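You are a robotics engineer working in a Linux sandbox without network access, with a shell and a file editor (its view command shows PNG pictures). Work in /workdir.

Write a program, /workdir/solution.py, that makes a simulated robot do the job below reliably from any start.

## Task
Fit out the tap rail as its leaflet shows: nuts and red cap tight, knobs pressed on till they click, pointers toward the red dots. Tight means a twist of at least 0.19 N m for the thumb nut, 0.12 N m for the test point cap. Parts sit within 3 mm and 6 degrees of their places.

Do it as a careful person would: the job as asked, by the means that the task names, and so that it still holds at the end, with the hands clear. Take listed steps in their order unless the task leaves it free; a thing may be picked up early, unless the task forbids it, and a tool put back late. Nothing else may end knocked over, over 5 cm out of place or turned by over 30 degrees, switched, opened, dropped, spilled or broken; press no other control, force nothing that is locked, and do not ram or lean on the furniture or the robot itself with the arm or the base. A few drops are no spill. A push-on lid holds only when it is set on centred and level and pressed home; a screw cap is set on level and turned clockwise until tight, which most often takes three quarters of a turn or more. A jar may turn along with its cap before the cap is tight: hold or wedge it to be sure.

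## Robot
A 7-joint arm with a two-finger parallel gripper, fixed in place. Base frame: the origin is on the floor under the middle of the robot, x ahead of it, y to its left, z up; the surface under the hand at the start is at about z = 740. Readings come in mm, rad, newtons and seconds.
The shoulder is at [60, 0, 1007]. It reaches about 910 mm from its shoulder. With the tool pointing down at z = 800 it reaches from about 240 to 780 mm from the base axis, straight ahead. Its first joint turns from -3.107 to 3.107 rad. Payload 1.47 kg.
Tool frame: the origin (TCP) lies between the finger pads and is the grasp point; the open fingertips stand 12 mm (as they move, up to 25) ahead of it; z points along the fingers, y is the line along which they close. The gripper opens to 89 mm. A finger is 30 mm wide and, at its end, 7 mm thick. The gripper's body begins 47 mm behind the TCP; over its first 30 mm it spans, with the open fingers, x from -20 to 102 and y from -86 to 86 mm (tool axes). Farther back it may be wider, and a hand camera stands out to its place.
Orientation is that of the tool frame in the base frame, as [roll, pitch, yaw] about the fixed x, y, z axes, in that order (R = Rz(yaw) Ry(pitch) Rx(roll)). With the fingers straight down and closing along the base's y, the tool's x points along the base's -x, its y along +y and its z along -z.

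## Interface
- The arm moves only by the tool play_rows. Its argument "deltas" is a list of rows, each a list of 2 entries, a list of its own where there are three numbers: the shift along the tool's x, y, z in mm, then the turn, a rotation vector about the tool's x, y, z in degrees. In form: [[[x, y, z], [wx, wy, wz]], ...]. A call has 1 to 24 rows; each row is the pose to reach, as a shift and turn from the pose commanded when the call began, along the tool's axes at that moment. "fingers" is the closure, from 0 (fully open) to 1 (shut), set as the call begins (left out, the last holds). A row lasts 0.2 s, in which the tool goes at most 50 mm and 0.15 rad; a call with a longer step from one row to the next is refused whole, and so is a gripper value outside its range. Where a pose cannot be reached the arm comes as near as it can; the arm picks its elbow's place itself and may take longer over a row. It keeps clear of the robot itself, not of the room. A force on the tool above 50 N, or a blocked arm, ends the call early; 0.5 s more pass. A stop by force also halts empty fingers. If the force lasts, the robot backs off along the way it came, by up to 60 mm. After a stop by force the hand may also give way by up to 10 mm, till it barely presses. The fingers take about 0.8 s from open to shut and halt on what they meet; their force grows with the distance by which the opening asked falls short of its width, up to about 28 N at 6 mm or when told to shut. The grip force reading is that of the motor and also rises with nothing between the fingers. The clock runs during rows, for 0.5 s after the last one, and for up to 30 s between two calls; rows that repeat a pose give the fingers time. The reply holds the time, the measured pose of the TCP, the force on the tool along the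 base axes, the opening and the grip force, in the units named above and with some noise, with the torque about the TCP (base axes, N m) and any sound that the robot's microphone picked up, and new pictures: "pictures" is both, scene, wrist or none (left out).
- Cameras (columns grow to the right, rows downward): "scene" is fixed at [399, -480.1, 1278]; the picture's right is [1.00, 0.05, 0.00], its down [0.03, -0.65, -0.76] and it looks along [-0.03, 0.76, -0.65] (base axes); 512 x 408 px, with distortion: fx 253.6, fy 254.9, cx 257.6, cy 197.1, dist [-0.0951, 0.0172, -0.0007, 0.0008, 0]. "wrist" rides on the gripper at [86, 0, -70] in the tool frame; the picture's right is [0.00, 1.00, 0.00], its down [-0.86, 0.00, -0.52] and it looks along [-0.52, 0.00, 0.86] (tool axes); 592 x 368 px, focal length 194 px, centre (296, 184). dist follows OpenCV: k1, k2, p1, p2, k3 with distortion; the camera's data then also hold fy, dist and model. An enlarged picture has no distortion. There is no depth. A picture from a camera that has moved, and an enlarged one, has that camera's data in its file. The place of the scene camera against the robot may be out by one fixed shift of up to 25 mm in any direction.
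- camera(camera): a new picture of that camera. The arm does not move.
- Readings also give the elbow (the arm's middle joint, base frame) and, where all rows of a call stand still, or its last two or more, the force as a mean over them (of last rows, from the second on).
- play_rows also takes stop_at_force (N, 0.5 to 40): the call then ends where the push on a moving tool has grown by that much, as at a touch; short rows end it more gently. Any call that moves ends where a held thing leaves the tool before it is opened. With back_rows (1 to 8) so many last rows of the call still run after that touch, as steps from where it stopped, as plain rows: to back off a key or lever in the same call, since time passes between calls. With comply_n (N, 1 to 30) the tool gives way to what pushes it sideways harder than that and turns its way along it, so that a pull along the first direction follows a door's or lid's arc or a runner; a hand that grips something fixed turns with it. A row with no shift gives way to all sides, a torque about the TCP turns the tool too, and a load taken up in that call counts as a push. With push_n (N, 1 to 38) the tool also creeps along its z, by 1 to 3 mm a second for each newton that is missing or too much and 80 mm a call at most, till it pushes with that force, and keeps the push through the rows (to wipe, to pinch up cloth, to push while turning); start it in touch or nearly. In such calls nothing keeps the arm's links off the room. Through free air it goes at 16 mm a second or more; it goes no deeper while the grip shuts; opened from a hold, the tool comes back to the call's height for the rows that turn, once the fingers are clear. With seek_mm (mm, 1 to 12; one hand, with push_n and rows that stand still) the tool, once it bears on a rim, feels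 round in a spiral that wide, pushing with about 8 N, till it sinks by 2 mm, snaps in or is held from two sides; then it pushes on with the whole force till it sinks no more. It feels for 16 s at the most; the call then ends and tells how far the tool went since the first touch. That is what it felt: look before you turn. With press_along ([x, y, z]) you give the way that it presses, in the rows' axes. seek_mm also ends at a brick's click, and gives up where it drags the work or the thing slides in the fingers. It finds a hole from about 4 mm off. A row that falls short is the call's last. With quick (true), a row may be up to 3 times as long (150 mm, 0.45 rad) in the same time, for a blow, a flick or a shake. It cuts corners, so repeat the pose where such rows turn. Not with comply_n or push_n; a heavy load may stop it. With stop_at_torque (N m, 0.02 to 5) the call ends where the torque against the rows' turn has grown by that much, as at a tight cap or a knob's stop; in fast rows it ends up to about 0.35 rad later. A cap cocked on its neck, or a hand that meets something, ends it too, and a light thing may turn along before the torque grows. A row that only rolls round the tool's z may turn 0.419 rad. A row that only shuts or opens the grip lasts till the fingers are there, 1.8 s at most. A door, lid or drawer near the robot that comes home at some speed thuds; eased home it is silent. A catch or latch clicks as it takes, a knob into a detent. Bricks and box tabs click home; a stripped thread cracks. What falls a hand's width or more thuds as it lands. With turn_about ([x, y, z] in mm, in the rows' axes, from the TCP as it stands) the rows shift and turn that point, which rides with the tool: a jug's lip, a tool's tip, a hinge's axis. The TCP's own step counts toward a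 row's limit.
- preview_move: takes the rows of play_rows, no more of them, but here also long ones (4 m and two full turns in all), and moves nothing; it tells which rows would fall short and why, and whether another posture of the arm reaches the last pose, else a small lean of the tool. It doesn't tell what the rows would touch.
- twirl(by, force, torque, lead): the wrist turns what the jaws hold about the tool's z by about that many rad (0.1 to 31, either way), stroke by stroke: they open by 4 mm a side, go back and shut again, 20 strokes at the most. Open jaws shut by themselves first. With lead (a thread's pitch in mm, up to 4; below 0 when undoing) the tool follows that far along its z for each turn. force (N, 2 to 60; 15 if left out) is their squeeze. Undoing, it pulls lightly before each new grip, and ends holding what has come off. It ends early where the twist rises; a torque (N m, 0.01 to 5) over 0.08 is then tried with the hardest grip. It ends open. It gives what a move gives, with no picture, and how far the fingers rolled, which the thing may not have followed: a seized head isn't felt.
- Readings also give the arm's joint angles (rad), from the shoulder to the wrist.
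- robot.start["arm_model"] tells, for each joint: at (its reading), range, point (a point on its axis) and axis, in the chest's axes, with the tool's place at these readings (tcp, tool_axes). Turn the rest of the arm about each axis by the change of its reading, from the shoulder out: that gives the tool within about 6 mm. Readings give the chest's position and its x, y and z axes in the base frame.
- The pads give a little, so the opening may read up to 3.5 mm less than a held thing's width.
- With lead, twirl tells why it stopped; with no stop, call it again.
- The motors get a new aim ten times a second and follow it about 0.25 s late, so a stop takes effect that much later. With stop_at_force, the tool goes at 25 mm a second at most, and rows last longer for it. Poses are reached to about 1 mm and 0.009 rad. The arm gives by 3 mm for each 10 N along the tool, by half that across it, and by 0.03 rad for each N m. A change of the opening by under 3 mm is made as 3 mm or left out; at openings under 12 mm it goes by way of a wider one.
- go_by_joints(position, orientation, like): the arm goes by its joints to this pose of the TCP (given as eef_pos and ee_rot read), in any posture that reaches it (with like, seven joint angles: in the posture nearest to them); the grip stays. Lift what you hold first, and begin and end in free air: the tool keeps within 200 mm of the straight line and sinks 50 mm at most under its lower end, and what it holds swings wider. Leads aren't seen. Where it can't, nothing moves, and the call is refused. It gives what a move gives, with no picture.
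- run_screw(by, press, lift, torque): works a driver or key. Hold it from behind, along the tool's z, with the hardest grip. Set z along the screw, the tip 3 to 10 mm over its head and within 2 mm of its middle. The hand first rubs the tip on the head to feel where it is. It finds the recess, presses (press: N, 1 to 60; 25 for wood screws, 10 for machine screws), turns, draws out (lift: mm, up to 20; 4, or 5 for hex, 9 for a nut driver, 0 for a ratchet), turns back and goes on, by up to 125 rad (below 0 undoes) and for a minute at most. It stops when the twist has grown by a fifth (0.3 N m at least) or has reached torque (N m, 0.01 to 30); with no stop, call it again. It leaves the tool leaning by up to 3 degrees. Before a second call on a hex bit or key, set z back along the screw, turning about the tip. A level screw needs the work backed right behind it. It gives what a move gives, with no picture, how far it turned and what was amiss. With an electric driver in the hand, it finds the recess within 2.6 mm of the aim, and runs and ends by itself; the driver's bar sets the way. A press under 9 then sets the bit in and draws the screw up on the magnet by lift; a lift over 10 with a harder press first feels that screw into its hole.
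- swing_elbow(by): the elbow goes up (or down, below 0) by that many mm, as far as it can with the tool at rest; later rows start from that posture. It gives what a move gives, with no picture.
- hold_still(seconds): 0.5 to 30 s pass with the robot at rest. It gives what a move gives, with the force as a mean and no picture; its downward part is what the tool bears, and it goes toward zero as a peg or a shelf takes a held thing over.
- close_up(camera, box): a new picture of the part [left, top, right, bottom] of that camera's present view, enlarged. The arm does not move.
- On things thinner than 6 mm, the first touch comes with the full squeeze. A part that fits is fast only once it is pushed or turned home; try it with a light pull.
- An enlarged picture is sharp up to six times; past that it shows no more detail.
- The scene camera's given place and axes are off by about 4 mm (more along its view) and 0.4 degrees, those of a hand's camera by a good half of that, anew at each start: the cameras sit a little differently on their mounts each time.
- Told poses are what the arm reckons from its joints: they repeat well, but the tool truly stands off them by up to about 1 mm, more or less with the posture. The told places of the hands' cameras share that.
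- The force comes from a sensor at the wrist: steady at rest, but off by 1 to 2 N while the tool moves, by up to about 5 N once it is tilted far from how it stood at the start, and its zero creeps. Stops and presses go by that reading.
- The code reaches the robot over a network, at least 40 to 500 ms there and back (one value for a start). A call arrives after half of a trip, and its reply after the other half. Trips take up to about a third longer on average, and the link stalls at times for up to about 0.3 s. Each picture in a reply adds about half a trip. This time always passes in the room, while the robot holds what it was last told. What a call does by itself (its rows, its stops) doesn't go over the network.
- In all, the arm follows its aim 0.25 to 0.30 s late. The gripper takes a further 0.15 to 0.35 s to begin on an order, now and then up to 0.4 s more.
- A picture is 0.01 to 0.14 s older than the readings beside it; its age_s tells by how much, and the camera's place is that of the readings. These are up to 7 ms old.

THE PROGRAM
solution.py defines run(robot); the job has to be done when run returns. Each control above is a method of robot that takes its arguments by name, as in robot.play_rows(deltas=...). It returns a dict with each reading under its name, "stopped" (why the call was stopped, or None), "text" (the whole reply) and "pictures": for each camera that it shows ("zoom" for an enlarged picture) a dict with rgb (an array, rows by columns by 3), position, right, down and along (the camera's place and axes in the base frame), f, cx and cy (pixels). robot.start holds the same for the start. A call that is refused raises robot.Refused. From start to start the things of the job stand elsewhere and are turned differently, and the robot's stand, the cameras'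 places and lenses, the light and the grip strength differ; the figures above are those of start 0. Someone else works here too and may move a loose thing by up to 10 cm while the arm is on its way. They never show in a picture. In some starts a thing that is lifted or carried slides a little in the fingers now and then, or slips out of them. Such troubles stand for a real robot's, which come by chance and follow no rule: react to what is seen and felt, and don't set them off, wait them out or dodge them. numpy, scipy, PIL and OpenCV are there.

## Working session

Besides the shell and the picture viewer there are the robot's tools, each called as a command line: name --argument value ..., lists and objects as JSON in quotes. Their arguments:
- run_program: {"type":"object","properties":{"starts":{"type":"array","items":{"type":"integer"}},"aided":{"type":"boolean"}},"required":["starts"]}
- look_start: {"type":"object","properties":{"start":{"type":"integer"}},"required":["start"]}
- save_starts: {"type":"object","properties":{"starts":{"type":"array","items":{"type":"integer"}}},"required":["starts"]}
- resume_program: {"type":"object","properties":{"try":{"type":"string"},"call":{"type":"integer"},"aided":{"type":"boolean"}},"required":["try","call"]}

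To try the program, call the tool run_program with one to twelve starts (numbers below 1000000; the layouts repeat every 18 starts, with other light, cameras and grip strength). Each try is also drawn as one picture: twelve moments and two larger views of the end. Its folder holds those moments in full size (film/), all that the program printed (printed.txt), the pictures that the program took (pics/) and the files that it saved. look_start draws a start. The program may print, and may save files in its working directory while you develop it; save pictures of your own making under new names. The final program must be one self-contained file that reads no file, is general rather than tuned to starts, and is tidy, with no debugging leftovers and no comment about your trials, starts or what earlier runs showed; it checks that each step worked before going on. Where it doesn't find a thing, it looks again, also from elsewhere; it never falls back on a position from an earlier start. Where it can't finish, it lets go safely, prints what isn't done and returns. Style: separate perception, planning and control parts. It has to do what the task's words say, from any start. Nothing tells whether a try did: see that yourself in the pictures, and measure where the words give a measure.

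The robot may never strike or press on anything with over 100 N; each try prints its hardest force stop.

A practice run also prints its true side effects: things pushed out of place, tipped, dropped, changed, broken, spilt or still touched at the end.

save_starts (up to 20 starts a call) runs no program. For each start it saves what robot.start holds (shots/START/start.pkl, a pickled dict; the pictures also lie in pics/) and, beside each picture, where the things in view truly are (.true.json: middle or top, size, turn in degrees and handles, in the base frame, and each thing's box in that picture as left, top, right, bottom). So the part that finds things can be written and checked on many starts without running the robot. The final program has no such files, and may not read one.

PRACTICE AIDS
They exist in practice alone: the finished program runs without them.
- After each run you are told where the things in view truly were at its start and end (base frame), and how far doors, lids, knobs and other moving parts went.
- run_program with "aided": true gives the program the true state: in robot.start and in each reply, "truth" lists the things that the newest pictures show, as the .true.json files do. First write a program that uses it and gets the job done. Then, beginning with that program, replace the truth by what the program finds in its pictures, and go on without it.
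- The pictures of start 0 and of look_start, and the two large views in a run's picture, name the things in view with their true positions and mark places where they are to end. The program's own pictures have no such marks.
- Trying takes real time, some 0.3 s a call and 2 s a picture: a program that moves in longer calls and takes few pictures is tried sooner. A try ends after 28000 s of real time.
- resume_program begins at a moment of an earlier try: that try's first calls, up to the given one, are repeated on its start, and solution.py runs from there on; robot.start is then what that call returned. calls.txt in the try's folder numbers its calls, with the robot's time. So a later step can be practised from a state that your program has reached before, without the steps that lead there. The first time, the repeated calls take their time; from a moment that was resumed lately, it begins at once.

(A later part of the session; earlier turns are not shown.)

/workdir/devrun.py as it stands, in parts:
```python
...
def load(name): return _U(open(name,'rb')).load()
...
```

```bash
cd /workdir; cat src/34_plans.py src/40_arm.py
```

```text
@dataclass(frozen=True)
class Grip:
    """How a kind of part is held."""

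    width: float         # between the pads
    tips: float          # height of the fingertips over the part's foot
    turns: tuple = ()    # the tool's yaws in the part's frame; any if empty
    along: float = 0.0   # the grip's place on the part's x axis
    room: float = 14.0   # how much wider the fingers open to take it
    ask: float = 0.0     # the opening asked for to hold it

    LET_GO = 7.0         # how much wider the fingers open to let go


GRIPS = {CAPS: Grip(23.2, 4), SEALS: Grip(17.5, 2.5, ask=16), TAPS: Grip(7.8, 30, room=18),
         SWITCHES: Grip(30.7, 4, (np.pi / 2, -np.pi / 2)), PANELS: Grip(54, 2.8, (0, np.pi), 5),
         NUTS: Grip(26, 4), BEZELS: Grip(37, 2.5, room=12), KNOBS: Grip(34, 8)}


@dataclass(frozen=True, eq=False)
class Seat:
    """Where a part belongs on the rail."""

    kind: Kind
    x: float
    z: float         # of the part's foot when it is home
    entry: float     # of the part's foot when it meets its pin
    pin: Shape       # what it goes on to

    @property
    def pose(self):
        return Pose([self.x, 0, self.z])

    @property
    def name(self):
        return f"{self.kind.name} at x = {self.x:.0f} on the rail"


TAP_Z = 41.3
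SPINDLE_TOP = TAP_Z + TAPS.height


def spindles(*xs):
    return [Lathe([(3.9, SPINDLE_TOP - 22), (3.9, SPINDLE_TOP - 1.4), (2.5, SPINDLE_TOP)], at=Pose([x, 0, 0]))
            for x in xs]


SEATS = [Seat(CAPS, TEST_POINT_X, 41, 50.2, Shape(test_point(TEST_POINT_X), 0.6)),
         *(Seat(SEALS, x, 33.3, 51.3, Shape(nipple(x), 0.6)) for x in TAP_XS),
         *(Seat(TAPS, x, TAP_Z, 51.3, Shape(nipple(x), 0.6)) for x in TAP_XS),
         *(Seat(SWITCHES, x, 62.9, SPINDLE_TOP - 3.9, Shape(spindles(x), 0.6)) for x in TAP_XS),
         Seat(PANELS, 0, 69.7, SPINDLE_TOP - 8, Shape(spindles(*TAP_XS) + post(POST_XS[0]) + post(POST_XS[1]), 0.8)),
         *(Seat(NUTS, x, 80.2, 92.2, Shape(post(x)[1:], 0.5)) for x in POST_XS),
         *(Seat(BEZELS, x, 80.2, SPINDLE_TOP, Shape(spindles(x), 0.6)) for x in TAP_XS),
         *(Seat(KNOBS, x, 89, SPINDLE_TOP, Shape(spindles(x), 0.6)) for x in TAP_XS)]


class Bench:
    """What is known of the things on the bench."""

    def __init__(self, rail):
        self.rail = rail
        self.fitted = []
        self.parts = []
        self.clutter = np.zeros((0, 3))

    @property
    def level(self):
        return self.rail.p[2]

    def assembly(self, without=None):
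        """The rail with what is fitted to it so far."""
        return Shape(RAIL.solids + [solid for seat in self.fitted if seat is not without
                                    for solid in seat.kind.shape.placed(seat.pose)], 2.0)

    def obstacles(self, without=None):
        """Points on top of the rail and the parts."""
        things = [(RAIL, self.rail)] + [(seat.kind.shape, self.rail @ seat.pose) for seat in self.fitted
                                        if seat is not without]
        things += [(part.kind.shape, part.pose) for part in self.parts if part is not without]
        return np.vstack([pose.to_world(shape.summits) for shape, pose in things])


def grip_pose(kind, pose, yaw, lean=0.0):
    """The tool's pose that holds a part which stands at this pose."""
    grip, axes = GRIPS[kind], tool_down(yaw, lean)
    inset = 15 - 8 * min(1, lean / (12 * DEG))
    tip = pose.to_world([grip.along, 0, grip.tips + inset * np.sin(lean)])
    return Pose(tip - axes @ [inset - 15, 0, tip_ahead(grip.width)], axes)


class Planner:
    """Chooses how the hand comes at things."""

    APPROACH = 80.0

    def __init__(self, kinematics, bench):
        self.kinematics, self.bench = kinematics, bench

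    def merit(self, tool, gap, obstacles):
        """How well a tool pose suits; None where it would hit something known or is out of reach."""
        clear = hand_clearance(obstacles, tool, gap)
        if clear < 1.5:
            return None
        joints = [self.kinematics.solve(tool.raised(height)) for height in (0, self.APPROACH)]
        if joints[0] is None or joints[1] is None:
            return None
        return min(clear, 10) + 0.4 * min(hand_clearance(self.bench.clutter, tool, gap), 8) - 1.2 * abs(joints[0][6])

    def yaws(self, kind, pose):
        turns = GRIPS[kind].turns or np.arange(0, 360, 10) * DEG
        return [pose.yaw + t for t in turns]

    def holds(self, kind, pose, room, lean=0.0, without=None):
        """The ways to hold a part at a pose, as {index of the yaw: (merit, tool pose)}."""
        grip, obstacles = GRIPS[kind], self.bench.obstacles(without)
        obstacles = obstacles[np.linalg.norm((obstacles - pose.p)[:, :2], axis=1) < 170]
        tools = [grip_pose(kind, pose, yaw, lean) for yaw in self.yaws(kind, pose)]
        merits = [self.merit(tool, grip.width + room, obstacles) for tool in tools]
        return {i: (merit, tool) for i, (merit, tool) in enumerate(zip(merits, tools)) if merit is not None}

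    def transfer(self, part, goal, lean=0.0):
        """The best tool poses to take a part and to set it at the goal, or None."""
        takes = self.holds(part.kind, part.pose, GRIPS[part.kind].room, lean, part)
        leaves = self.holds(part.kind, goal, Grip.LET_GO, lean, part) if takes else {}
        keyed = part.kind.period > np.pi
        pairs = [(takes[i][0] + 1.5 * leaves[j][0], i, j) for i in takes for j in leaves if i == j or not keyed]
        if not pairs:
            return None
        _, i, j = max(pairs)
        return takes[i][1], leaves[j][1]

    def viewpoint(self, target, distance, yaws=(0, 30, -30, 60, -60)):
        """A reachable tool pose that looks down on a point."""
        for yaw in yaws:
            for lean in (18, 10, 26, 0, 34, -10, 42):
                axes = tool_down(self.bench.rail.yaw + np.pi / 2 + yaw * DEG, lean * DEG)
                tool = viewpoint(target, axes, distance, 18 * DEG)
                if self.kinematics.solve(tool) is not None:
                    return tool
        return None


# =============================================================================
# Control
# =============================================================================


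class Setback(Exception):
    """A step did not work; it may be tried again."""


class Arm:
    """Moves the robot and keeps track of its readings."""

    GIVE = np.array([0.15, 0.15, 0.3])

    def __init__(self, robot):
        self.robot = robot
        self.kinematics = Kinematics(robot.start)
        self.aim = tool_pose(robot.start)
        self.tare = np.zeros(3)
        self.closure = 1 - robot.start["finger_gap"] / FULL_GAP
        self.take(robot.start)

    def take(self, reading):
        """Notes a reading and keeps the commanded pose in step with it."""
        self.reading, self.pose, self.still = reading, tool_pose(reading), False
        self.gap, self.joints = reading["finger_gap"], np.array(reading["joint angles"])
        self.force = np.array(reading.get("mean force") or reading["ft_force"], float) - self.tare
        load = self.force if np.linalg.norm(self.force) > 2.5 else np.zeros(3)
        unloaded = self.pose.p - self.pose.R @ (self.GIVE * (self.pose.R.T @ load))
        askew = np.clip(rotvec_of(self.aim.R @ self.pose.R.T), -0.006, 0.006)
        self.aim = Pose(unloaded + np.clip(self.aim.p - unloaded, -0.7, 0.7), turn(askew) @ self.pose.R)
        return reading

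    def play(self, poses, **options):
        """Runs through these tool poses, one a row."""
        rows = []
        for pose in poses:
            move = self.aim.inverse() @ pose
            rows.append([move.p.tolist(), np.degrees(rotvec_of(move.R)).tolist()])
        reading = self.robot.play_rows(deltas=rows, **options)
        self.aim = poses[-1]
        return self.take(reading)

    def line(self, goal, step=40.0, **options):
        """Goes straight to a pose, step mm a row.  Returns why it was stopped, or None."""
        return self.follow(between(self.aim, goal, step), **options)

    def follow(self, poses, **options):
        for first in range(0, len(poses), 24):
            stopped = self.play(poses[first:first + 24], **options)["stopped"]
            if stopped:
                return stopped
        return None

    def swing(self, goal):
        """Goes to a pose by the joints, through free air."""
        joints = self.kinematics.solve(goal)
        if joints is None:
            raise Setback("a pose is out of reach")
        try:
            reading = self.robot.go_by_joints(position=goal.p.tolist(), like=joints.tolist(),
                                              orientation=Rotation.from_matrix(goal.R).as_euler("xyz").tolist())
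        except self.robot.Refused:
            return self.follow(self.kinematics.sweep(self.aim, self.joints, goal, joints))
        self.aim = goal
        return self.take(reading)["stopped"]

    def rest(self, rows=3, **options):
        self.play([self.aim] * rows, **options)
        self.still = True

    def settle(self):
        if not self.still:
            self.rest(1)

    def zero_force(self):
        self.rest()
        self.tare = self.tare + self.force
        self.force = np.zeros(3)

    def press(self, force, floor):
        """Pushes straight down in short steps till the tool bears this force, then eases off.

        It gives up at the height floor.  Returns the height that was reached.
        """
        sideways = np.zeros(3)
        for _ in range(25):
            missing = force - self.force[2]
            if missing < 1.5 or self.pose.p[2] < floor:
                break
            relief = self.GIVE * self.force * [1, 1, 0]
            sideways += relief
            goal = self.aim.shifted(relief - UP * np.clip(self.GIVE[2] * missing, 1, 6))
            if self.follow(between(self.aim, goal, 2.0) + [goal] * 2):
                break
        reached = self.pose.p[2]
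        self.line(self.aim.shifted(self.GIVE[2] * self.force[2] * UP - sideways), 3.0)
        return reached

    def set_gap(self, gap):
        self.closure = float(np.clip(1 - gap / FULL_GAP, 0, 1))
        self.rest(2, fingers=self.closure)


class HandCamera:
    """Takes pictures with the wrist camera.  Its pose is reckoned from the arm's readings."""

    def __init__(self, robot, arm):
        self.robot, self.arm = robot, arm
        self.whole = View(robot.start["pictures"]["wrist"])
        self.mount = arm.pose.inverse() @ self.whole.camera

    def look(self, target, zoom):
        """A picture enlarged about a point, taken at rest."""
        self.arm.settle()
        camera = self.arm.pose @ self.mount
        local = camera.to_local(target)
        middle = self.whole.centre + self.whole.f * local[:2] / max(local[2], 1.0)
        size = self.whole.size / zoom
        corner = np.clip(middle - size / 2, 0, self.whole.size - size)
        picture = self.robot.close_up(camera="wrist", box=np.r_[corner, corner + size].tolist())["pictures"]["zoom"]
        view = View(picture, camera, self.arm.pose)
        view.screens = [(finger_screen(self.arm.gap), view.tool)]
        return view
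```

```bash
cd /workdir; cat src/44_job.py devrun.py exp.py mkcore mkexp py lastpics dev.py tmp/pv.py
```

```text
class Fitter:
    """Does the job, part by part."""

    BENCH_GUESS = 740.0
    CRUISE = 135.0
    # Turn and lean of the tool (degrees), distance, angle of sight and aim along the rail.
    CALIBRATION_VIEWS = ((0, 0, 170, 10, 0), (0, -20, 170, 30, 0), (60, 0, 140, 30, -35), (130, 0, 150, 25, -35),
                         (90, 25, 200, 20, 35), (0, 10, 320, 18, 0), (-60, 0, 140, 30, 35), (-130, 0, 150, 25, 35),
                         (-90, -20, 200, 25, -35))

    def __init__(self, robot):
        self.robot = robot
        self.arm = Arm(robot)
        self.kinematics = self.arm.kinematics
        self.camera = HandCamera(robot, self.arm)
        self.bench = self.planner = self.finder = None
        self.held = None

    # Getting to know the bench

    def find_rail(self):
        for guess in guess_rails(View(self.robot.start["pictures"]["scene"]), self.BENCH_GUESS):
            yaw = guess.yaw + np.pi / 2
            yaw += np.pi * (np.cos(yaw - self.kinematics.bearing(guess.p)) < 0)
            self.arm.swing(viewpoint(guess.p, tool_down(yaw, 18 * DEG), 350, 18 * DEG))
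            score, rail = fit_rail(self.camera.look(guess.p, 1.6), guess)
            if score > 0.4:
                return rail
        raise Setback("the rail was not found")

    def calibration_views(self, rail):
        views = []
        for yaw, lean, distance, sight, x in self.CALIBRATION_VIEWS:
            target = rail.to_world([x, 0, 50])
            tool = viewpoint(target, tool_down(rail.yaw + np.pi / 2 + yaw * DEG, lean * DEG), distance, sight * DEG)
            tool.p[2] = max(tool.p[2], rail.p[2] + 165)
            if self.kinematics.solve(tool) is not None:
                self.arm.swing(tool)
                views.append(self.camera.look(target, max(2.6, distance / 80)))
        return views

    def survey(self, rows=(85, -170)):
        views = []
        for i, y in enumerate(rows):
            for x in (-290, 0, 290)[::1 - i % 2 * 2]:
                target = self.bench.rail.to_world([x, y, 0])
                tool = self.planner.viewpoint(target, 340)
                if tool is not None:
                    self.arm.swing(tool)
                    views.append(self.camera.look(target, 1.8))
        self.finder = PartFinder(self.bench.rail, wood_tint(views))
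        self.bench.parts = self.finder.find(KINDS, views)
        self.bench.clutter = self.finder.clutter(views, self.bench.parts)

    def prepare(self):
        rail = self.find_rail()
        error, rail, misfit = calibrate(self.calibration_views(rail), rail)
        self.camera.mount = self.camera.mount @ error
        print("rail", rail.p, rail.yaw / DEG, misfit, self.camera.mount.p, rotvec_of(error.R) * 100)
        self.bench = Bench(rail)
        self.planner = Planner(self.kinematics, self.bench)
        self.survey()
        print(*("%s %.2f %.0f,%.0f;" % (p.kind.name, p.score, *p.pose.p[:2]) for p in self.bench.parts))

    # Moving about

    def travel(self, goal):
        """Rises, goes over everything on the bench and comes down on a pose."""
        arm = self.arm
        hang = tip_ahead(arm.gap) + (GRIPS[self.held].tips if self.held else 0)
        ends = []
        for pose in (arm.aim, goal):
            rise = max(0.0, self.bench.level + self.CRUISE + hang - pose.p[2])
            while rise > 0 and self.kinematics.solve(pose.raised(rise)) is None:
                rise = max(0.0, rise - 15)
            ends.append(pose.raised(rise))
        joints = self.kinematics.solve(ends[1])
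        if joints is None:
            raise Setback("a pose is out of reach")
        path = between(arm.aim, ends[0]) + self.kinematics.sweep(ends[0], arm.joints, ends[1], joints)
        stopped = arm.follow(path + between(ends[1], goal))
        if stopped:
            raise Setback(f"the arm was stopped on its way: {stopped}")

    # Taking a part

    def note(self, view):
        """Brings the list of loose parts up to date with a view."""
        found = self.finder.find(KINDS, [view])
        kept = [part for part in self.bench.parts if not any(overlap(part, new) for new in found)]
        self.bench.parts = found + kept
        return found

    def choose(self, kind, goal):
        for part in sorted((p for p in self.bench.parts if p.kind is kind), key=lambda p: -p.score):
            plan = self.planner.transfer(part, goal)
            if plan:
                return (part, *plan)
        raise Setback("no way to take it")

    def fetch(self, kind, goal):
        """Takes a part of this kind.  Returns the tool's pose that sets it at the goal."""
        arm, grip = self.arm, GRIPS[kind]
        for _ in range(5):
            part, take, leave = self.choose(kind, goal)
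            self.travel(take.raised(Planner.APPROACH))
            arm.set_gap(grip.width + grip.room)
            view = self.camera.look(part.pose.p + 0.5 * kind.height * UP, 1.2 if kind is PANELS else 2.4)
            seen = [new for new in self.note(view) if new.kind is kind and overlap(part, new)]
            if not seen:
                raise Setback("not there")
            seen = seen[0]
            turned = wrap(seen.pose.yaw - part.pose.yaw, kind.period) if kind.period else 0.0
            print("  seen", round(seen.score, 2), seen.pose.p - part.pose.p, round(turned / DEG, 1))
            if np.linalg.norm(seen.pose.p - part.pose.p) < 6 and abs(turned) < 8 * DEG:
                pose = Pose.upright([*seen.pose.p[:2], part.pose.p[2]], part.pose.yaw + turned)
                seen.pose = Pose(seen.pose.p, pose.R)
                self.grasp(seen, pose @ part.pose.inverse() @ take, view)
                return leave
        raise Setback("it does not stay put")

    def grasp(self, part, tool, high):
        arm, kind, grip = self.arm, part.kind, GRIPS[part.kind]
        arm.line(tool.raised(kind.height - grip.tips + 8))
        print("  down", arm.line(tool, 5, stop_at_force=5))
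        low = self.camera.look(part.pose.p + 0.5 * kind.height * UP, 1.2 if kind is PANELS else 2.6 if kind is TAPS else 3.5)
        shape = KNOB_BODY if kind is KNOBS else kind.shape
        score, pose = refine([high, low], shape, part.pose, np.array([2, 2, 2, 0, 0, 0.05 * (kind.period > 0 and kind is not KNOBS)]), blur=8)
        print("  two views", round(score, 2), pose.p, arm.pose.to_local(pose.p))
        arm.set_gap(grip.ask)
        arm.rest(2)
        print("  grip", arm.gap, arm.reading["gripper_force"], arm.force)
        self.held = kind
        self.bench.parts.remove(part)
        self.in_hand = arm.pose.inverse() @ pose
        arm.line(tool.raised(Planner.APPROACH))

    # Setting a part on its pin

    def sight_held(self, view):
        """Where the held part is in the hand.  Returns (score, pose in the tool's frame)."""
        shape = KNOB_BODY if self.held is KNOBS else self.held.shape
        expected = view.tool @ self.in_hand
        spin = 0.03 if self.held in (TAPS, PANELS, SWITCHES) else 0
        score, pose = refine([view], shape, expected, np.array([1.5, 1.5, 0.15, 0, 0, spin]), expected.R, blur=8)
        return score, view.tool.inverse() @ pose

    def sight_pin(self, seat, views):
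        """The rail's pose as this seat's pin shows it."""
        rail = self.bench.rail
        for view in views:
            view.screens = view.screens[:1] + [(self.held.shape, view.tool @ self.in_hand)]
        _, rail = refine(views, self.bench.assembly(), rail, np.array([2, 2, 1, 0, 0, 0]), blur=8)
        print("  assembly", round(_, 2), rail.p - self.bench.rail.p)
        for view in views:
            view.screens.append((self.bench.assembly(), rail.raised(-0.6)))
            view.screens.pop()
        return refine(views, seat.pin, rail, np.array([1, 1, 0.7, 0, 0, 0]), blur=5)

    def align(self, seat, tool):
        """Brings the held part just over its pin.  Returns the tool's pose with the part at home."""
        arm = self.arm
        over = seat.entry - seat.z + 14
        target = self.bench.rail.to_world([seat.x, 0, seat.entry + 8])
        zoom = 1.3 if seat.kind is PANELS else 3
        self.travel(tool.raised(over + 55))
        views = [self.camera.look(target, zoom)]
        arm.line(tool.raised(over))
        views.append(self.camera.look(target, zoom))
        score, in_hand = self.sight_held(views[1])
        print("  held", round(score, 2), in_hand.p, in_hand.p - self.in_hand.p)
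        self.in_hand = in_hand
        score, rail = self.sight_pin(seat, views)
        print("  pin", round(score, 2), rail.p - self.bench.rail.p)
        self.views, self.seen_rail = views, rail
        home = rail @ seat.pose
        part = tool @ in_hand
        spin = wrap(home.yaw - part.yaw, seat.kind.period) if seat.kind.period else 0.0
        axes = turn(UP * spin) @ tool.R
        return Pose(home.p - axes @ in_hand.p, axes)



# ---- development harness ----
import pickle, os, io
np.set_printoptions(precision=2, suppress=True, linewidth=170)
class _P(pickle.Pickler):
    def persistent_id(self, o):
        if o is _ROBOT[0]: return 'robot'
        for i,k in enumerate(KINDS):
            if o is k: return 'k%d'%i
        for i,k in enumerate(SEATS):
            if o is k: return 's%d'%i
        if isinstance(o,type) and globals().get(o.__name__) is o and o.__module__==__name__: return 'c'+o.__name__
class _U(pickle.Unpickler):
    def persistent_load(self, i):
        return _ROBOT[0] if i=='robot' else {'k':KINDS,'s':SEATS}[i[0]][int(i[1:])] if i[0] in 'ks' else globals()[i[1:]]
_ROBOT=[None]
def dump(o,name):
    with open(name,'wb') as f: _P(f).dump(o)
def load(name): return _U(open(name,'rb')).load()
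def checkpoint(job,tag):
    job.arm.rest(1)
    dump(job,'ck_%s.pkl'%tag); print('checkpoint',tag,job.arm.reading['time'])
def resume(robot,path):
    _ROBOT[0]=robot
    job=load('/workdir/runs/'+path)
    return job
def show(job,name,items):
    import sys; sys.path.insert(0,'/workdir')
    ims=[]
    for view,shape,pose in items:
        pts,px,n=outline_in(view,shape,pose)
        im=cv2.resize(view.rgb,None,fx=1,fy=1)[:,:,::-1].copy()
        for q in px: cv2.circle(im,(int(q[0]*8),int(q[1]*8)),6,(0,255,0),-1,cv2.LINE_AA,3)
        ims.append(im)
    while len(ims)%2: ims.append(ims[0]*0)
    cv2.imwrite(name,np.vstack([np.hstack(ims[i:i+2]) for i in range(0,len(ims),2)]))
def say(job,tag=''):
    a=job.arm; r=a.reading
    print('   ',tag,'t',r['time'],'z',round(a.pose.p[2]-job.bench.level,1),'aim',a.aim.p-a.pose.p,'F',a.force,'T',r['ft_torque'],'gap',a.gap,r['gripper_force'],'stop',(r['stopped'] or '')[:70],{k:v for k,v in r.items() if k not in ('stopped', 'text', 'time', 'eef_pos', 'ee_rot', 'ft_force', 'ft_torque', 'finger_gap', 'gripper_force', 'joint angles', 'elbow', 'chest position', 'chest axes', 'pictures', 'arm_model','mean force') and not k.startswith(('joints allow','stopped in'))})
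def graft(job):
    pass
def take_next(job,seat):
    goal=job.bench.rail@seat.pose
    for part in sorted([p for p in job.bench.parts if p.kind is seat.kind],key=lambda p:job.kinematics.radius(p.pose.p)):
        plan=job.planner.transfer(part,goal)
        if plan: return part,plan
def foot(job,seat): return job.seen_rail.to_local((job.arm.pose@job.in_hand).p)-[seat.x,0,0]
def seated(job,seat,lift=30):
    arm=job.arm; k=seat.kind; sh=KNOB_BODY if k is KNOBS else k.shape
    v=job.camera.look(job.seen_rail.to_world([seat.x,0,seat.z+k.face]),1.3 if k is PANELS else 3)
    v.screens.append((job.bench.assembly(seat),job.seen_rail))
    r=search(v,sh,[job.seen_rail@seat.pose],np.outer(np.arange(-8,22,0.4),UP)); sc,p=refine([v],sh,r[0][1],np.array([.2,.2,2,0,0,0.05*(k in (TAPS,SWITCHES,PANELS))]))
    print('  seated',round(sc,2),job.seen_rail.to_local(p.p),round(wrap(p.yaw-job.seen_rail.yaw)/DEG,1))
def explore(job,seat,pushes,go=True):
    arm=job.arm; print(seat.name)
    leave=job.fetch(seat.kind,job.bench.rail@seat.pose); home=job.align(seat,leave); job.home=home
    arm.line(home.raised(seat.entry-seat.z+3)); arm.zero_force()
    s=arm.line(home.raised(max(-3,seat.entry-seat.z-6)),1.2,stop_at_force=4) or arm.line(home.raised(-8),2.5,stop_at_force=4)
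    print('  foot',foot(job,seat),(s or '')[:30])
    for f in pushes:
        z=arm.press(f,home.p[2]-10); say(job,'push %d to %.1f foot %s'%(f,z-home.p[2]+seat.z,foot(job,seat)))
    if go: letgo(job,seat)
def letgo(job,seat):
    arm=job.arm
    g=GRIPS[seat.kind]; arm.set_gap(g.width+7); arm.line(arm.aim.raised(25)); job.held=None
    seated(job,seat); job.bench.fitted.append(seat)
_look=HandCamera.look
_N=[0]
def look_and_keep(self,target,zoom):
    v=_look(self,target,zoom); _N[0]+=1
    with open('views.pkl','ab') as f: _P(f).dump((self.arm.reading['time'],v.rgb,v.camera,v.tool,v.f,v.centre,self.arm.gap))
    return v
HandCamera.look=look_and_keep
def views_of(run):
    import glob
    f=open(sorted(glob.glob('/workdir/runs/%s*/views.pkl'%run))[-1] if '/' not in run else run,'rb'); out=[]
    while True:
        try: t,rgb,cam,tool,fl,c,gap=_U(f).load()
        except EOFError: return out
        v=View(dict(rgb=rgb,f=fl,cx=c[0]+.5,cy=c[1]+.5),cam,tool); v.screens=[(finger_screen(gap),tool)]; v.time=t; v.gap=gap; out.append(v)
def run(robot):
    job=resume(robot,'020_start0/ck_sealdone.pkl'); arm=job.arm
    for seat in SEATS[1:4]:
        top=job.seen_rail.to_world([seat.x,0,41.3])
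        home=Pose(top+UP*tip_ahead(11),arm.aim.R)
        job.travel(home.raised(12)); arm.zero_force()
        z=arm.press(28,home.p[2]-3); say(job,'tip %.1f'%(z-home.p[2]+41.3))
        arm.line(home.raised(30))
    for seat in SEATS[4:7]: explore(job,seat,(10,))
    checkpoint(job,'taps')
    for seat in SEATS[7:10]: explore(job,seat,(8,16) if seat.x<0 else (12,))
    checkpoint(job,'switches')
    explore(job,SEATS[10],(8,))
    checkpoint(job,'panel')
#!/bin/bash
cd /workdir; cat src/[0-4]*.py > core.py
#!/bin/bash
cd /workdir; ./mkcore; cat core.py devrun.py exp.py > solution.py; python3 -m pyflakes solution.py 2>/dev/null | head; python3 -c "import solution"
#!/bin/bash
PYTHONPATH=/workdir:$PYTHONPATH exec python3 "$@"
#!/usr/bin/env python3
import cv2,glob,numpy as np,sys
d=sorted(glob.glob('/workdir/runs/%s*'%sys.argv[1]))[-1]
f=sorted(glob.glob(d+'/pics/*zoom.png'),key=lambda x:int(x.split('/')[-1].split('_')[0]))
n=sys.argv[2] if len(sys.argv)>2 else '-4:'
f=eval('f[%s]'%n); sc=float(sys.argv[3]) if len(sys.argv)>3 else 1
ims=[cv2.resize(cv2.imread(x),(int(592*sc),int(368*sc)),interpolation=cv2.INTER_AREA) for x in f]
for i,x in zip(ims,f): cv2.putText(i,x.split('/')[-1][:-9],(3,14),0,0.45,(0,255,255),1)
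c=int(round(2/sc))
while len(ims)%c: ims.append(ims[0]*0)
cv2.imwrite('/workdir/tmp/a.png',np.vstack([np.hstack(ims[i:i+c]) for i in range(0,len(ims),c)]))
import pickle,cv2,numpy as np
np.set_printoptions(precision=2,suppress=True,linewidth=170)
from mont import mont
def overlay(view,shape,pose,screen=None,crop=True,col=(0,255,0),size=(592,368),outl=None):
    import core
    pts,px,n=core.outline_in(view,shape,pose)
    if crop and len(px):
        lo,hi=px.min(0)-12,px.max(0)+12
    else: lo,hi=np.zeros(2),view.size.astype(float)
    s=min(size[0]/(hi[0]-lo[0]),size[1]/(hi[1]-lo[1])); c=(lo+hi)/2
    M=np.array([[s,0,size[0]/2-s*c[0]],[0,s,size[1]/2-s*c[1]]])
    im=cv2.warpAffine(view.rgb,M,size,flags=cv2.INTER_CUBIC)
    im=(255*(im/255.)**0.75).astype(np.uint8)
    for q in px@M[:,:2].T+M[:,2]:
        cv2.circle(im,(int(q[0]*8),int(q[1]*8)),8,col,-1,cv2.LINE_AA,3)
    return im
def sheet(ims,cols,path,labels=None):
    ims=[np.ascontiguousarray(i[:,:,::-1]) for i in ims]
    if labels:
        for i,l in zip(ims,labels): cv2.putText(i,str(l),(3,13),0,0.42,(0,255,255),1,cv2.LINE_AA)
    while len(ims)%cols: ims.append(ims[0]*0)
    cv2.imwrite(path,np.vstack([np.hstack(ims[i:i+cols]) for i in range(0,len(ims),cols)]))
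from dev import *
import json,sys,solution
from solution import *
def job_of(path):
    solution._ROBOT[0]=object()
    return solution.load('/workdir/runs/'+path)
```

```bash
cd /workdir; ls start0/pics pics runs tmp shots | head -120; tail -60 runs/022_start0/printed.txt; grep -n "835\.\|671\." runs/022_start0/calls.txt | head; tail -5 runs/022_start0/calls.txt
```

```text
pics:

runs:
002_start0
003_start12
004_start0
005_start0
006_start0
007_start0
008_start0
009_start0
009_start1
009_start2
010_start0
010_start11
010_start12
010_start14
010_start15
010_start17
010_start2
010_start4
011_start0
012_start0
013_start17
014_start0
015_start0
016_start0
017_start0
018_start0
019_start0
020_start0
021_start0
022_start0

shots:
0
1
10
11
12
13
14
15
16
17
2
3
4
5
6
7
8
9

start0/pics:
000_scene.json
000_scene.png
000_wrist.json
000_wrist.png

tmp:
a.png
b.png
ba.py
c.png
c.py
c2.py
c3.py
d.py
d2.py
dims.py
dims2.py
g.py
h0.npy
leaf.png
m.py
o1.txt
pv.py
sc0.png
sc1.png
t.py
tri.py
wr0.png
wr1.png
tap at x = 70 on the rail
  seen 0.53 [ 0.53  0.17 -0.22] -0.4
  down None
  two views 0.52 [693.91 275.41 739.59] [ 0.17  0.23 55.81]
  grip 8.0 27.7 [-0.07 -0.13  0.82]
  held 0.49 [ 0.79  0.11 55.73] [ 0.7  -0.05  0.02]
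  assembly 0.49 [ 0.01  0.06 -0.6 ]
  pin 0.32 [ 1.87 -0.37 -0.89]
  foot [-0.42 -0.53 41.63] stopped in row 4: the force on
    push 10 to 41.6 foot [-0.42 -0.43 41.63] t 665.1 z 96.5 aim [ 0.24 -0.21 -0.7 ] F [-1.23 -0.08  3.46] T [0.0, -0.03, 0.0] gap 8.0 27.8 stop  {}
  seated 0.59 [69.43 -0.13 42.37] -0.9
checkpoint taps 671.4
spark switch at x = -70 on the rail
  seen 0.78 [ 0.67 -1.16  0.1 ] 0.3
  down None
  two views 0.73 [408.13  60.27 740.09] [-0.06  0.16 29.61]
  grip 30.9 28.4 [ 0.1  -0.23  0.98]
  held 0.47 [-0.47 -0.14 29.78] [-0.35 -0.39  0.17]
  assembly 0.51 [ 0.28 -0.11 -0.26]
  pin 0.65 [ 0.53 -0.14 -0.45]
  foot [-0.05  0.12 63.35] stopped in row 19: the force o
    push 8 to 63.4 foot [-0.15  0.32 63.35] t 715.4 z 92.7 aim [-0.13 -0.25 -0.7 ] F [-2.   -0.28  4.45] T [-0.04, 0.03, 0.01] gap 30.9 28.7 stop  {}
    push 16 to 63.4 foot [-0.41  0.42 63.35] t 723.3 z 92.7 aim [ 1.39 -0.38 -2.17] F [-4.6  -0.58  9.55] T [-0.04, 0.11, 0.03] gap 30.9 28.0 stop  {}
  seated 0.61 [-70.39   0.07  63.02] -0.5
spark switch at x = 0 on the rail
  seen 0.72 [ 0.04  1.84 -0.31] -0.3
  down None
  two views 0.66 [ 755.27 -149.1   739.75] [-0.74  0.37 29.34]
  grip 30.9 28.1 [ 0.16 -0.16  0.32]
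  held 0.5 [-0.93 -0.06 29.49] [-0.19 -0.44  0.15]
  assembly 0.5 [ 0.03 -0.19 -0.61]
  pin 0.62 [ 0.16 -0.28 -0.82]
  foot [ 0.23  0.69 63.81] stopped in row 19: the force o
    push 12 to 63.8 foot [ 0.04  0.91 63.81] t 779.1 z 92.5 aim [ 0.48  0.08 -0.7 ] F [-0.66  0.12  4.65] T [-0.09, -0.03, 0.03] gap 30.9 28.0 stop  {}
  seated 0.63 [-0.09  0.18 62.88] -0.7
spark switch at x = 70 on the rail
  seen 0.71 [ 0.76 -0.34 -0.08] 0.4
  down None
  two views 0.68 [ 693.58 -118.96  740.14] [-0.27 -0.87 30.26]
  grip 30.9 28.0 [ 0.16 -0.09  0.16]
  held 0.53 [-0.6  -0.07 30.43] [-0.32  0.8   0.17]
  assembly 0.52 [ 0.04  0.03 -0.72]
  pin 0.65 [ 0.37  0.17 -0.78]
  foot [ 0.67 -0.3  63.94] stopped in row 19: the force o
    push 12 to 63.8 foot [ 0.64  0.46 63.83] t 828.7 z 93.5 aim [ 0.46  0.48 -0.7 ] F [-0.63 -0.48  4.55] T [-0.08, 0.01, 0.03] gap 30.9 28.3 stop  {}
  seated 0.66 [70.33 -0.02 63.38] -0.5
checkpoint switches 835.2
control panel at x = 0 on the rail
  seen 0.61 [ 0.37 -8.8   0.39] -179.9
  seen 0.61 [-0.23 -0.68  0.02] -0.1
  down None
  two views 0.6 [713.75  49.72 740.41] [-5.65  0.61 25.1 ]
  grip 54.0 28.3 [-0.29 -0.41  0.4 ]
  held 0.57 [-5.54 -0.15 25.15] [ 0.21 -0.75  0.05]
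  assembly 0.05 [ 0.73 -0.5   0.17]
  pin 0.06 [0.5  0.08 0.04]
  foot [ -0.22   0.64 105.49] stopped in row 7: the force on
    push 8 to 105.5 foot [ -0.17   0.04 105.48] t 893.7 z 130.7 aim [-0.09 -0.22 -0.7 ] F [-0.73  0.09  3.85] T [0.01, -0.03, 0.03] gap 54.0 27.8 stop  {}
  seated 0.19 [ 0.02 -0.03 91.6 ] -2.2
checkpoint panel 899.7
337:337 671.4 s play_rows
427:427 835.2 s play_rows
454 895.4 s play_rows
455 896.6 s play_rows
456 897.7 s play_rows
457 898.1 s close_up
458 899.7 s play_rows
```

View /workdir/start0/pics/000_scene.png

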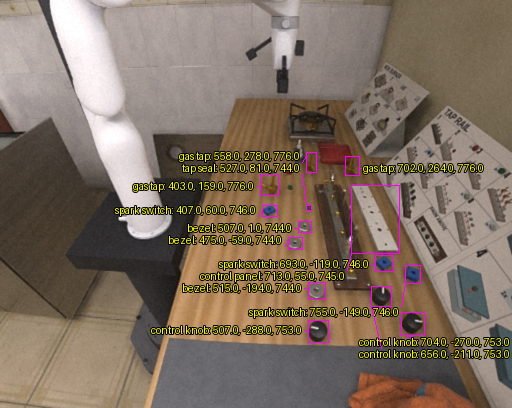

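View /workdir/tmp/leaf.png

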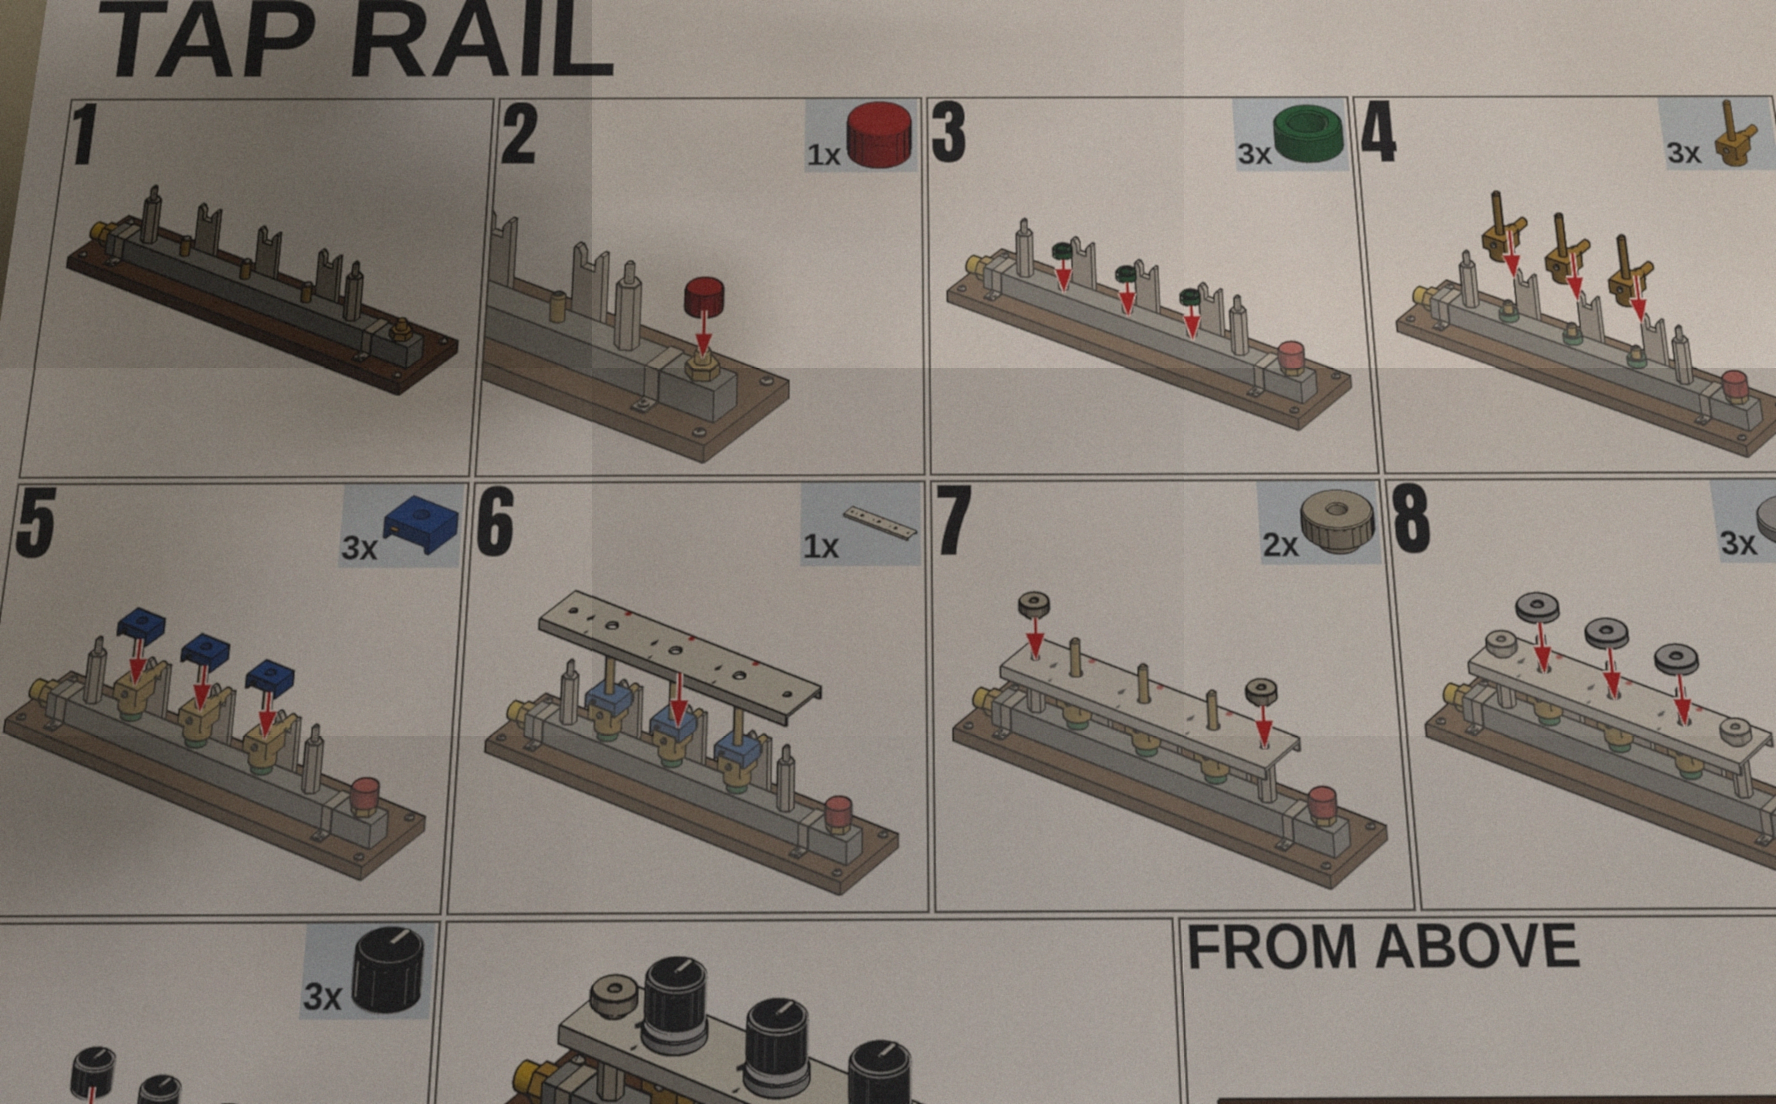

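```bash
cd /workdir; ./lastpics 022 -6: 1; ls runs/022_start0; cat runs/022_start0/calls.txt | tail -35 | cut -c1-100; python3 - <<'E'
import json
d=json.load(open('/workdir/shots/0/pics/000_scene.true.json')) if __import__('os').path.exists('/workdir/shots/0/pics/000_scene.true.json') else None
print(json.dumps(d)[:2500])
E
```

```text
calls.txt
ck_panel.pkl
ck_switches.pkl
ck_taps.pkl
film
film.png
pics
printed.txt
solution.py
views.pkl
424 832.1 s play_rows
425 833.2 s play_rows
426 833.6 s close_up
427 835.2 s play_rows
428 839.6 s play_rows
429 841.6 s play_rows
430 842.1 s close_up
431 850.5 s play_rows
432 851.8 s play_rows
433 852.2 s close_up
434 859.1 s play_rows
435 860.9 s play_rows
436 862.0 s play_rows
437 862.5 s close_up
438 865.4 s play_rows
439 866.8 s play_rows
440 868.5 s play_rows
441 874.4 s play_rows
442 876.0 s play_rows
443 877.2 s play_rows
444 877.6 s close_up
445 879.2 s play_rows
446 880.4 s play_rows
447 880.9 s close_up
448 885.5 s play_rows
449 887.1 s play_rows
450 889.4 s play_rows
451 890.9 s play_rows
452 892.5 s play_rows
453 893.7 s play_rows
454 895.4 s play_rows
455 896.6 s play_rows
456 897.7 s play_rows
457 898.1 s close_up
458 899.7 s play_rows
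{"time_s": 0.0, "things": [{"name": "tap seal", "centre": [527.0, 81.0, 744.0], "size": [18.0, 18.0, 8.0], "yaw": 171.0, "tilt": 0, "foot_top_z": [740.0, 748.0], "box": [306, 205, 311, 210]}, {"name": "gas tap", "centre": [403.0, 159.0, 776.0], "size": [24.0, 54.0, 72.0], "yaw": 63.0, "tilt": 0, "foot_top_z": [740.0, 812.0], "box": [260, 174, 278, 195]}, {"name": "spark switch", "centre": [693.0, -119.0, 746.0], "size": [31.0, 26.0, 13.0], "yaw": -149.0, "tilt": 0, "foot_top_z": [740.0, 753.0], "box": [375, 255, 393, 271]}, {"name": "bezel", "centre": [475.0, -59.0, 744.0], "size": [37.0, 37.0, 8.0], "yaw": -173.0, "tilt": 0, "foot_top_z": [740.0, 748.0], "box": [288, 237, 302, 249]}, {"name": "tap seal", "centre": [475.0, 177.0, 744.0], "size": [18.0, 18.0, 8.0], "yaw": -173.0, "tilt": 0, "foot_top_z": [740.0, 748.0]}, {"name": "gas tap", "centre": [558.0, 278.0, 776.0], "size": [24.0, 54.0, 72.0], "yaw": -160.0, "tilt": 0, "foot_top_z": [740.0, 812.0], "box": [306, 152, 316, 172]}, {"name": "spark switch", "centre": [755.0, -149.0, 746.0], "size": [31.0, 26.0, 13.0], "yaw": -118.0, "tilt": 0, "foot_top_z": [740.0, 753.0], "box": [405, 265, 420, 283]}, {"name": "bezel", "centre": [507.0, 1.0, 744.0], "size": [37.0, 37.0, 8.0], "yaw": -18.0, "tilt": 0, "foot_top_z": [740.0, 748.0], "box": [298, 221, 311, 232]}, {"name": "tap seal", "centre": [412.0, 267.0, 744.0], "size": [18.0, 18.0, 8.0], "yaw": 102.0, "tilt": 0, "foot_top_z": [740.0, 748.0]}, {"name": "gas tap", "centre": [702.0, 264.0, 776.0], "size": [24.0, 54.0, 72.0], "yaw": -140.0, "tilt": 0, "foot_top_z": [740.0, 812.0], "box": [345, 156, 359, 175]}, {"name": "spark switch", "centre": [407.0, 60.0, 746.0], "size": [31.0, 26.0, 13.0], "yaw": -143.0, "tilt": 0, "foot_top_z": [740.0, 753.0], "box": [262, 205, 277,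 216]}, {"name": "bezel", "centre": [515.0, -194.0, 744.0], "size": [37.0, 37.0, 8.0], "yaw": -81.0, "tilt": 0, "foot_top_z": [740.0, 748.0], "box": [308, 282, 325, 299]}, {"name": "control panel", "centre": [713.0, 55.0, 745.0], "size": [270.0, 54.0, 11.0], "yaw": -88.0, "tilt": 0, "foot_top_z": [740.0, 751.0], "box": [351, 185, 399, 253]}, {"name": "control knob", "centre": [507.0, -288.0, 753.0], "size": [34.0, 34.0, 26.0], "yaw": 78.0, "tilt": 0, "foot_top_z": [740.0, 766.0], "box": [308, 320, 328, 342]}, {"name": "control knob", "centre": [704.0, -270.0, 753.0], "size": [34.0, 34.0, 26.0], "yaw": -100.0, "tilt": 0, "foot_top_z": [740.0, 766.0], "box": [401, 312, 424, 335]}, {"name": "co
```

View /workdir/tmp/a.png

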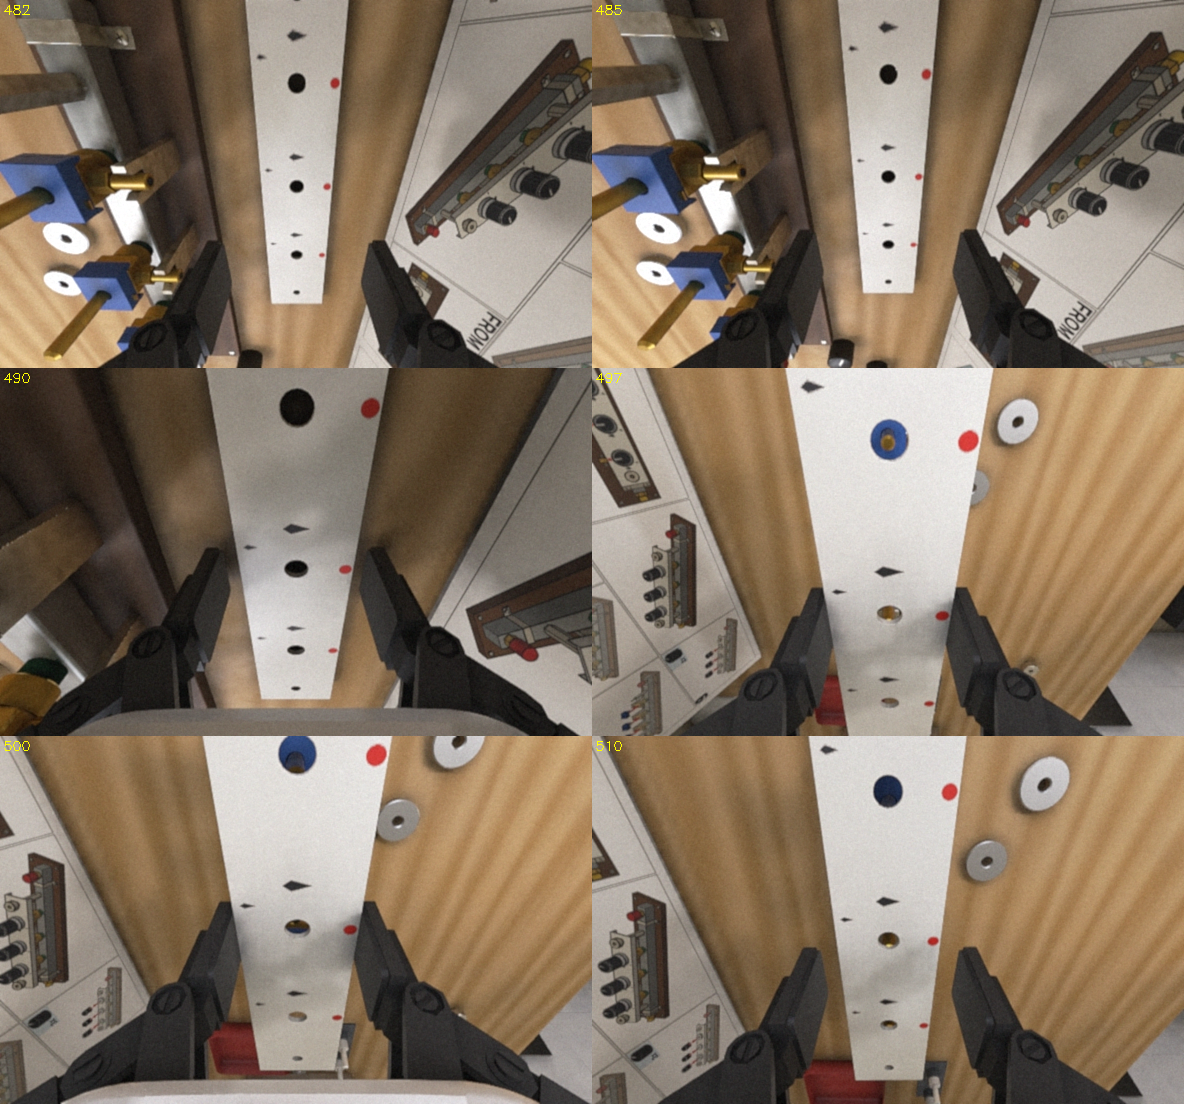

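```bash
cd /workdir; for r in 016 017 018 019; do echo "== $r"; sed -n '/^def run(robot)/,$p' runs/${r}_start0/solution.py | head -30; done; grep -h -i "twirl\|click\|sound" runs/0*/printed.txt | cut -c1-400 | sort | uniq | head -12
```

```text
== 016
def run(robot):
    job=resume(robot,'014_start0/ck_capon.pkl'); arm=job.arm
    arm.aim=tool_pose(robot.start); arm.take(robot.start)
    arm.set_gap(0); arm.rest(); say(job)
    for i in range(8):
        arm.play([arm.aim@Pose([0,0,0],turn([0,0,0.5*DEG]))]*3); print('   ',round(arm.pose.yaw/DEG,2),arm.reading['ft_torque'],arm.reading.get('sound'),end=';')
        if abs(arm.reading['ft_torque'][2])>0.26: break
    print(arm.reading['text'])
    arm.set_gap(37); job.held=None; job.bench.fitted.append(SEATS[0]); arm.line(arm.aim.raised(40))
    checkpoint(job,'capdone')
    seat=SEATS[1]
    part,(take,leave)=take_next(job,seat)
    job.pick(part,take); home=job.align(seat,leave)
    arm.line(home.raised(seat.entry-seat.z+3)); arm.zero_force(); say(job)
    checkpoint(job,'sealover')
    for k in range(4):
        arm.line(home.raised(-2),1.0,stop_at_force=4*(k+1)); say(job,'down'); print('foot',foot(job,seat))
        job.camera.look(job.bench.rail.to_world([seat.x,0,45]),4)
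        if foot(job,seat)[2]<seat.z+1: break
== 017
def run(robot):
    job=resume(robot,'014_start0/ck_capon.pkl'); arm=job.arm
    arm.aim=tool_pose(robot.start); arm.take(robot.start)
    for tq in (0.12,0.16,0.2,0.25,0.3,0.35,0.45,0.6):
        arm.set_gap(34); arm.rest(); t0=arm.reading['ft_torque'][2]
        arm.set_gap(0); arm.rest(); y0=arm.pose.yaw; t1=arm.reading['ft_torque'][2]
        st=arm.aim
        r=arm.play([st@Pose([0,0,0],turn([0,0,i*1.5*DEG])) for i in range(1,13)],stop_at_torque=tq)
        print(tq,'turned',round(wrap(y0-arm.pose.yaw)/DEG,1),t0,t1,r['ft_torque'],(r['stopped'] or '')[:60],[l for l in r['text'].split('\n') if 'sound' in l or 'heard' in l])
    arm.set_gap(37); job.held=None; job.bench.fitted.append(SEATS[0]); arm.line(arm.aim.raised(40))
    seat=SEATS[1]
    part,(take,leave)=take_next(job,seat)
    job.pick(part,take); home=job.align(seat,leave)
    arm.line(home.raised(seat.entry-seat.z+3)); arm.zero_force(); say(job)
    checkpoint(job,'sealover')
    for k in range(3):
        arm.line(home.raised(-2),1.0,stop_at_force=3*(k+1)); say(job,'down'); print('foot',foot(job,seat))
        job.camera.look(job.bench.rail.to_world([seat.x,0,45]),4)
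        if foot(job,seat)[2]<seat.z+1: break
    arm.set_gap(28); arm.line(arm.aim.raised(30)); job.camera.look(job.bench.rail.to_world([seat.x,0,40]),4)
    checkpoint(job,'sealdone')
== 018
def run(robot):
    job=resume(robot,'016_start0/ck_capdone.pkl'); arm=job.arm
    seat=SEATS[1]
    part,(take,leave)=take_next(job,seat)
    job.travel(take.raised(80)); arm.set_gap(30); arm.line(take)
    for g in (16.7,16.3,16,15.5,15,14,13):
        arm.set_gap(g); a=(arm.gap,arm.reading['gripper_force']); arm.rest(3); b=(arm.gap,arm.reading['gripper_force'])
        arm.line(take.raised(6)); job.camera.look(part.pose.p+8*UP,6); print(g,a,b,arm.gap,arm.reading['gripper_force'],arm.reading['stopped']); arm.line(take); arm.set_gap(26)
== 019
def run(robot):
    job=resume(robot,'016_start0/ck_capdone.pkl'); arm=job.arm
    for seat in SEATS[1:4]:
        part,(take,leave)=take_next(job,seat)
        job.pick(part,take); home=job.align(seat,leave)
        arm.line(home.raised(seat.entry-seat.z+3)); arm.zero_force(); say(job)
        arm.line(home.raised(-1),1.0,stop_at_force=3); say(job,'down'); print('foot',foot(job,seat))
        job.camera.look(job.bench.rail.to_world([seat.x,0,45]),4)
        arm.set_gap(28); arm.line(arm.aim.raised(30)); v=job.camera.look(job.bench.rail.to_world([seat.x,0,40]),4)
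        r=search(v,SEAL,[job.seen_rail@seat.pose],np.outer(np.arange(-3,22,0.4),UP)); sc,p=refine([v],SEAL,r[0][1],np.array([.2,.2,2,0,0,0]))
        print('seated',round(sc,2),job.seen_rail.to_local(p.p))
        job.held=None; job.bench.fitted.append(seat)
    checkpoint(job,'sealdone')
    seat=SEATS[4]
    part,(take,leave)=take_next(job,seat)
    job.pick(part,take); home=job.align(seat,leave)
    arm.line(home.raised(seat.entry-seat.z+3)); arm.zero_force(); say(job)
    checkpoint(job,'tapover')
    for k in range(3):
        arm.line(home.raised(-5),1.0,stop_at_force=4*(k+1)); say(job,'down'); print('foot',foot(job,seat))
        job.camera.look(job.bench.rail.to_world([seat.x,0,65]),2.5)
```

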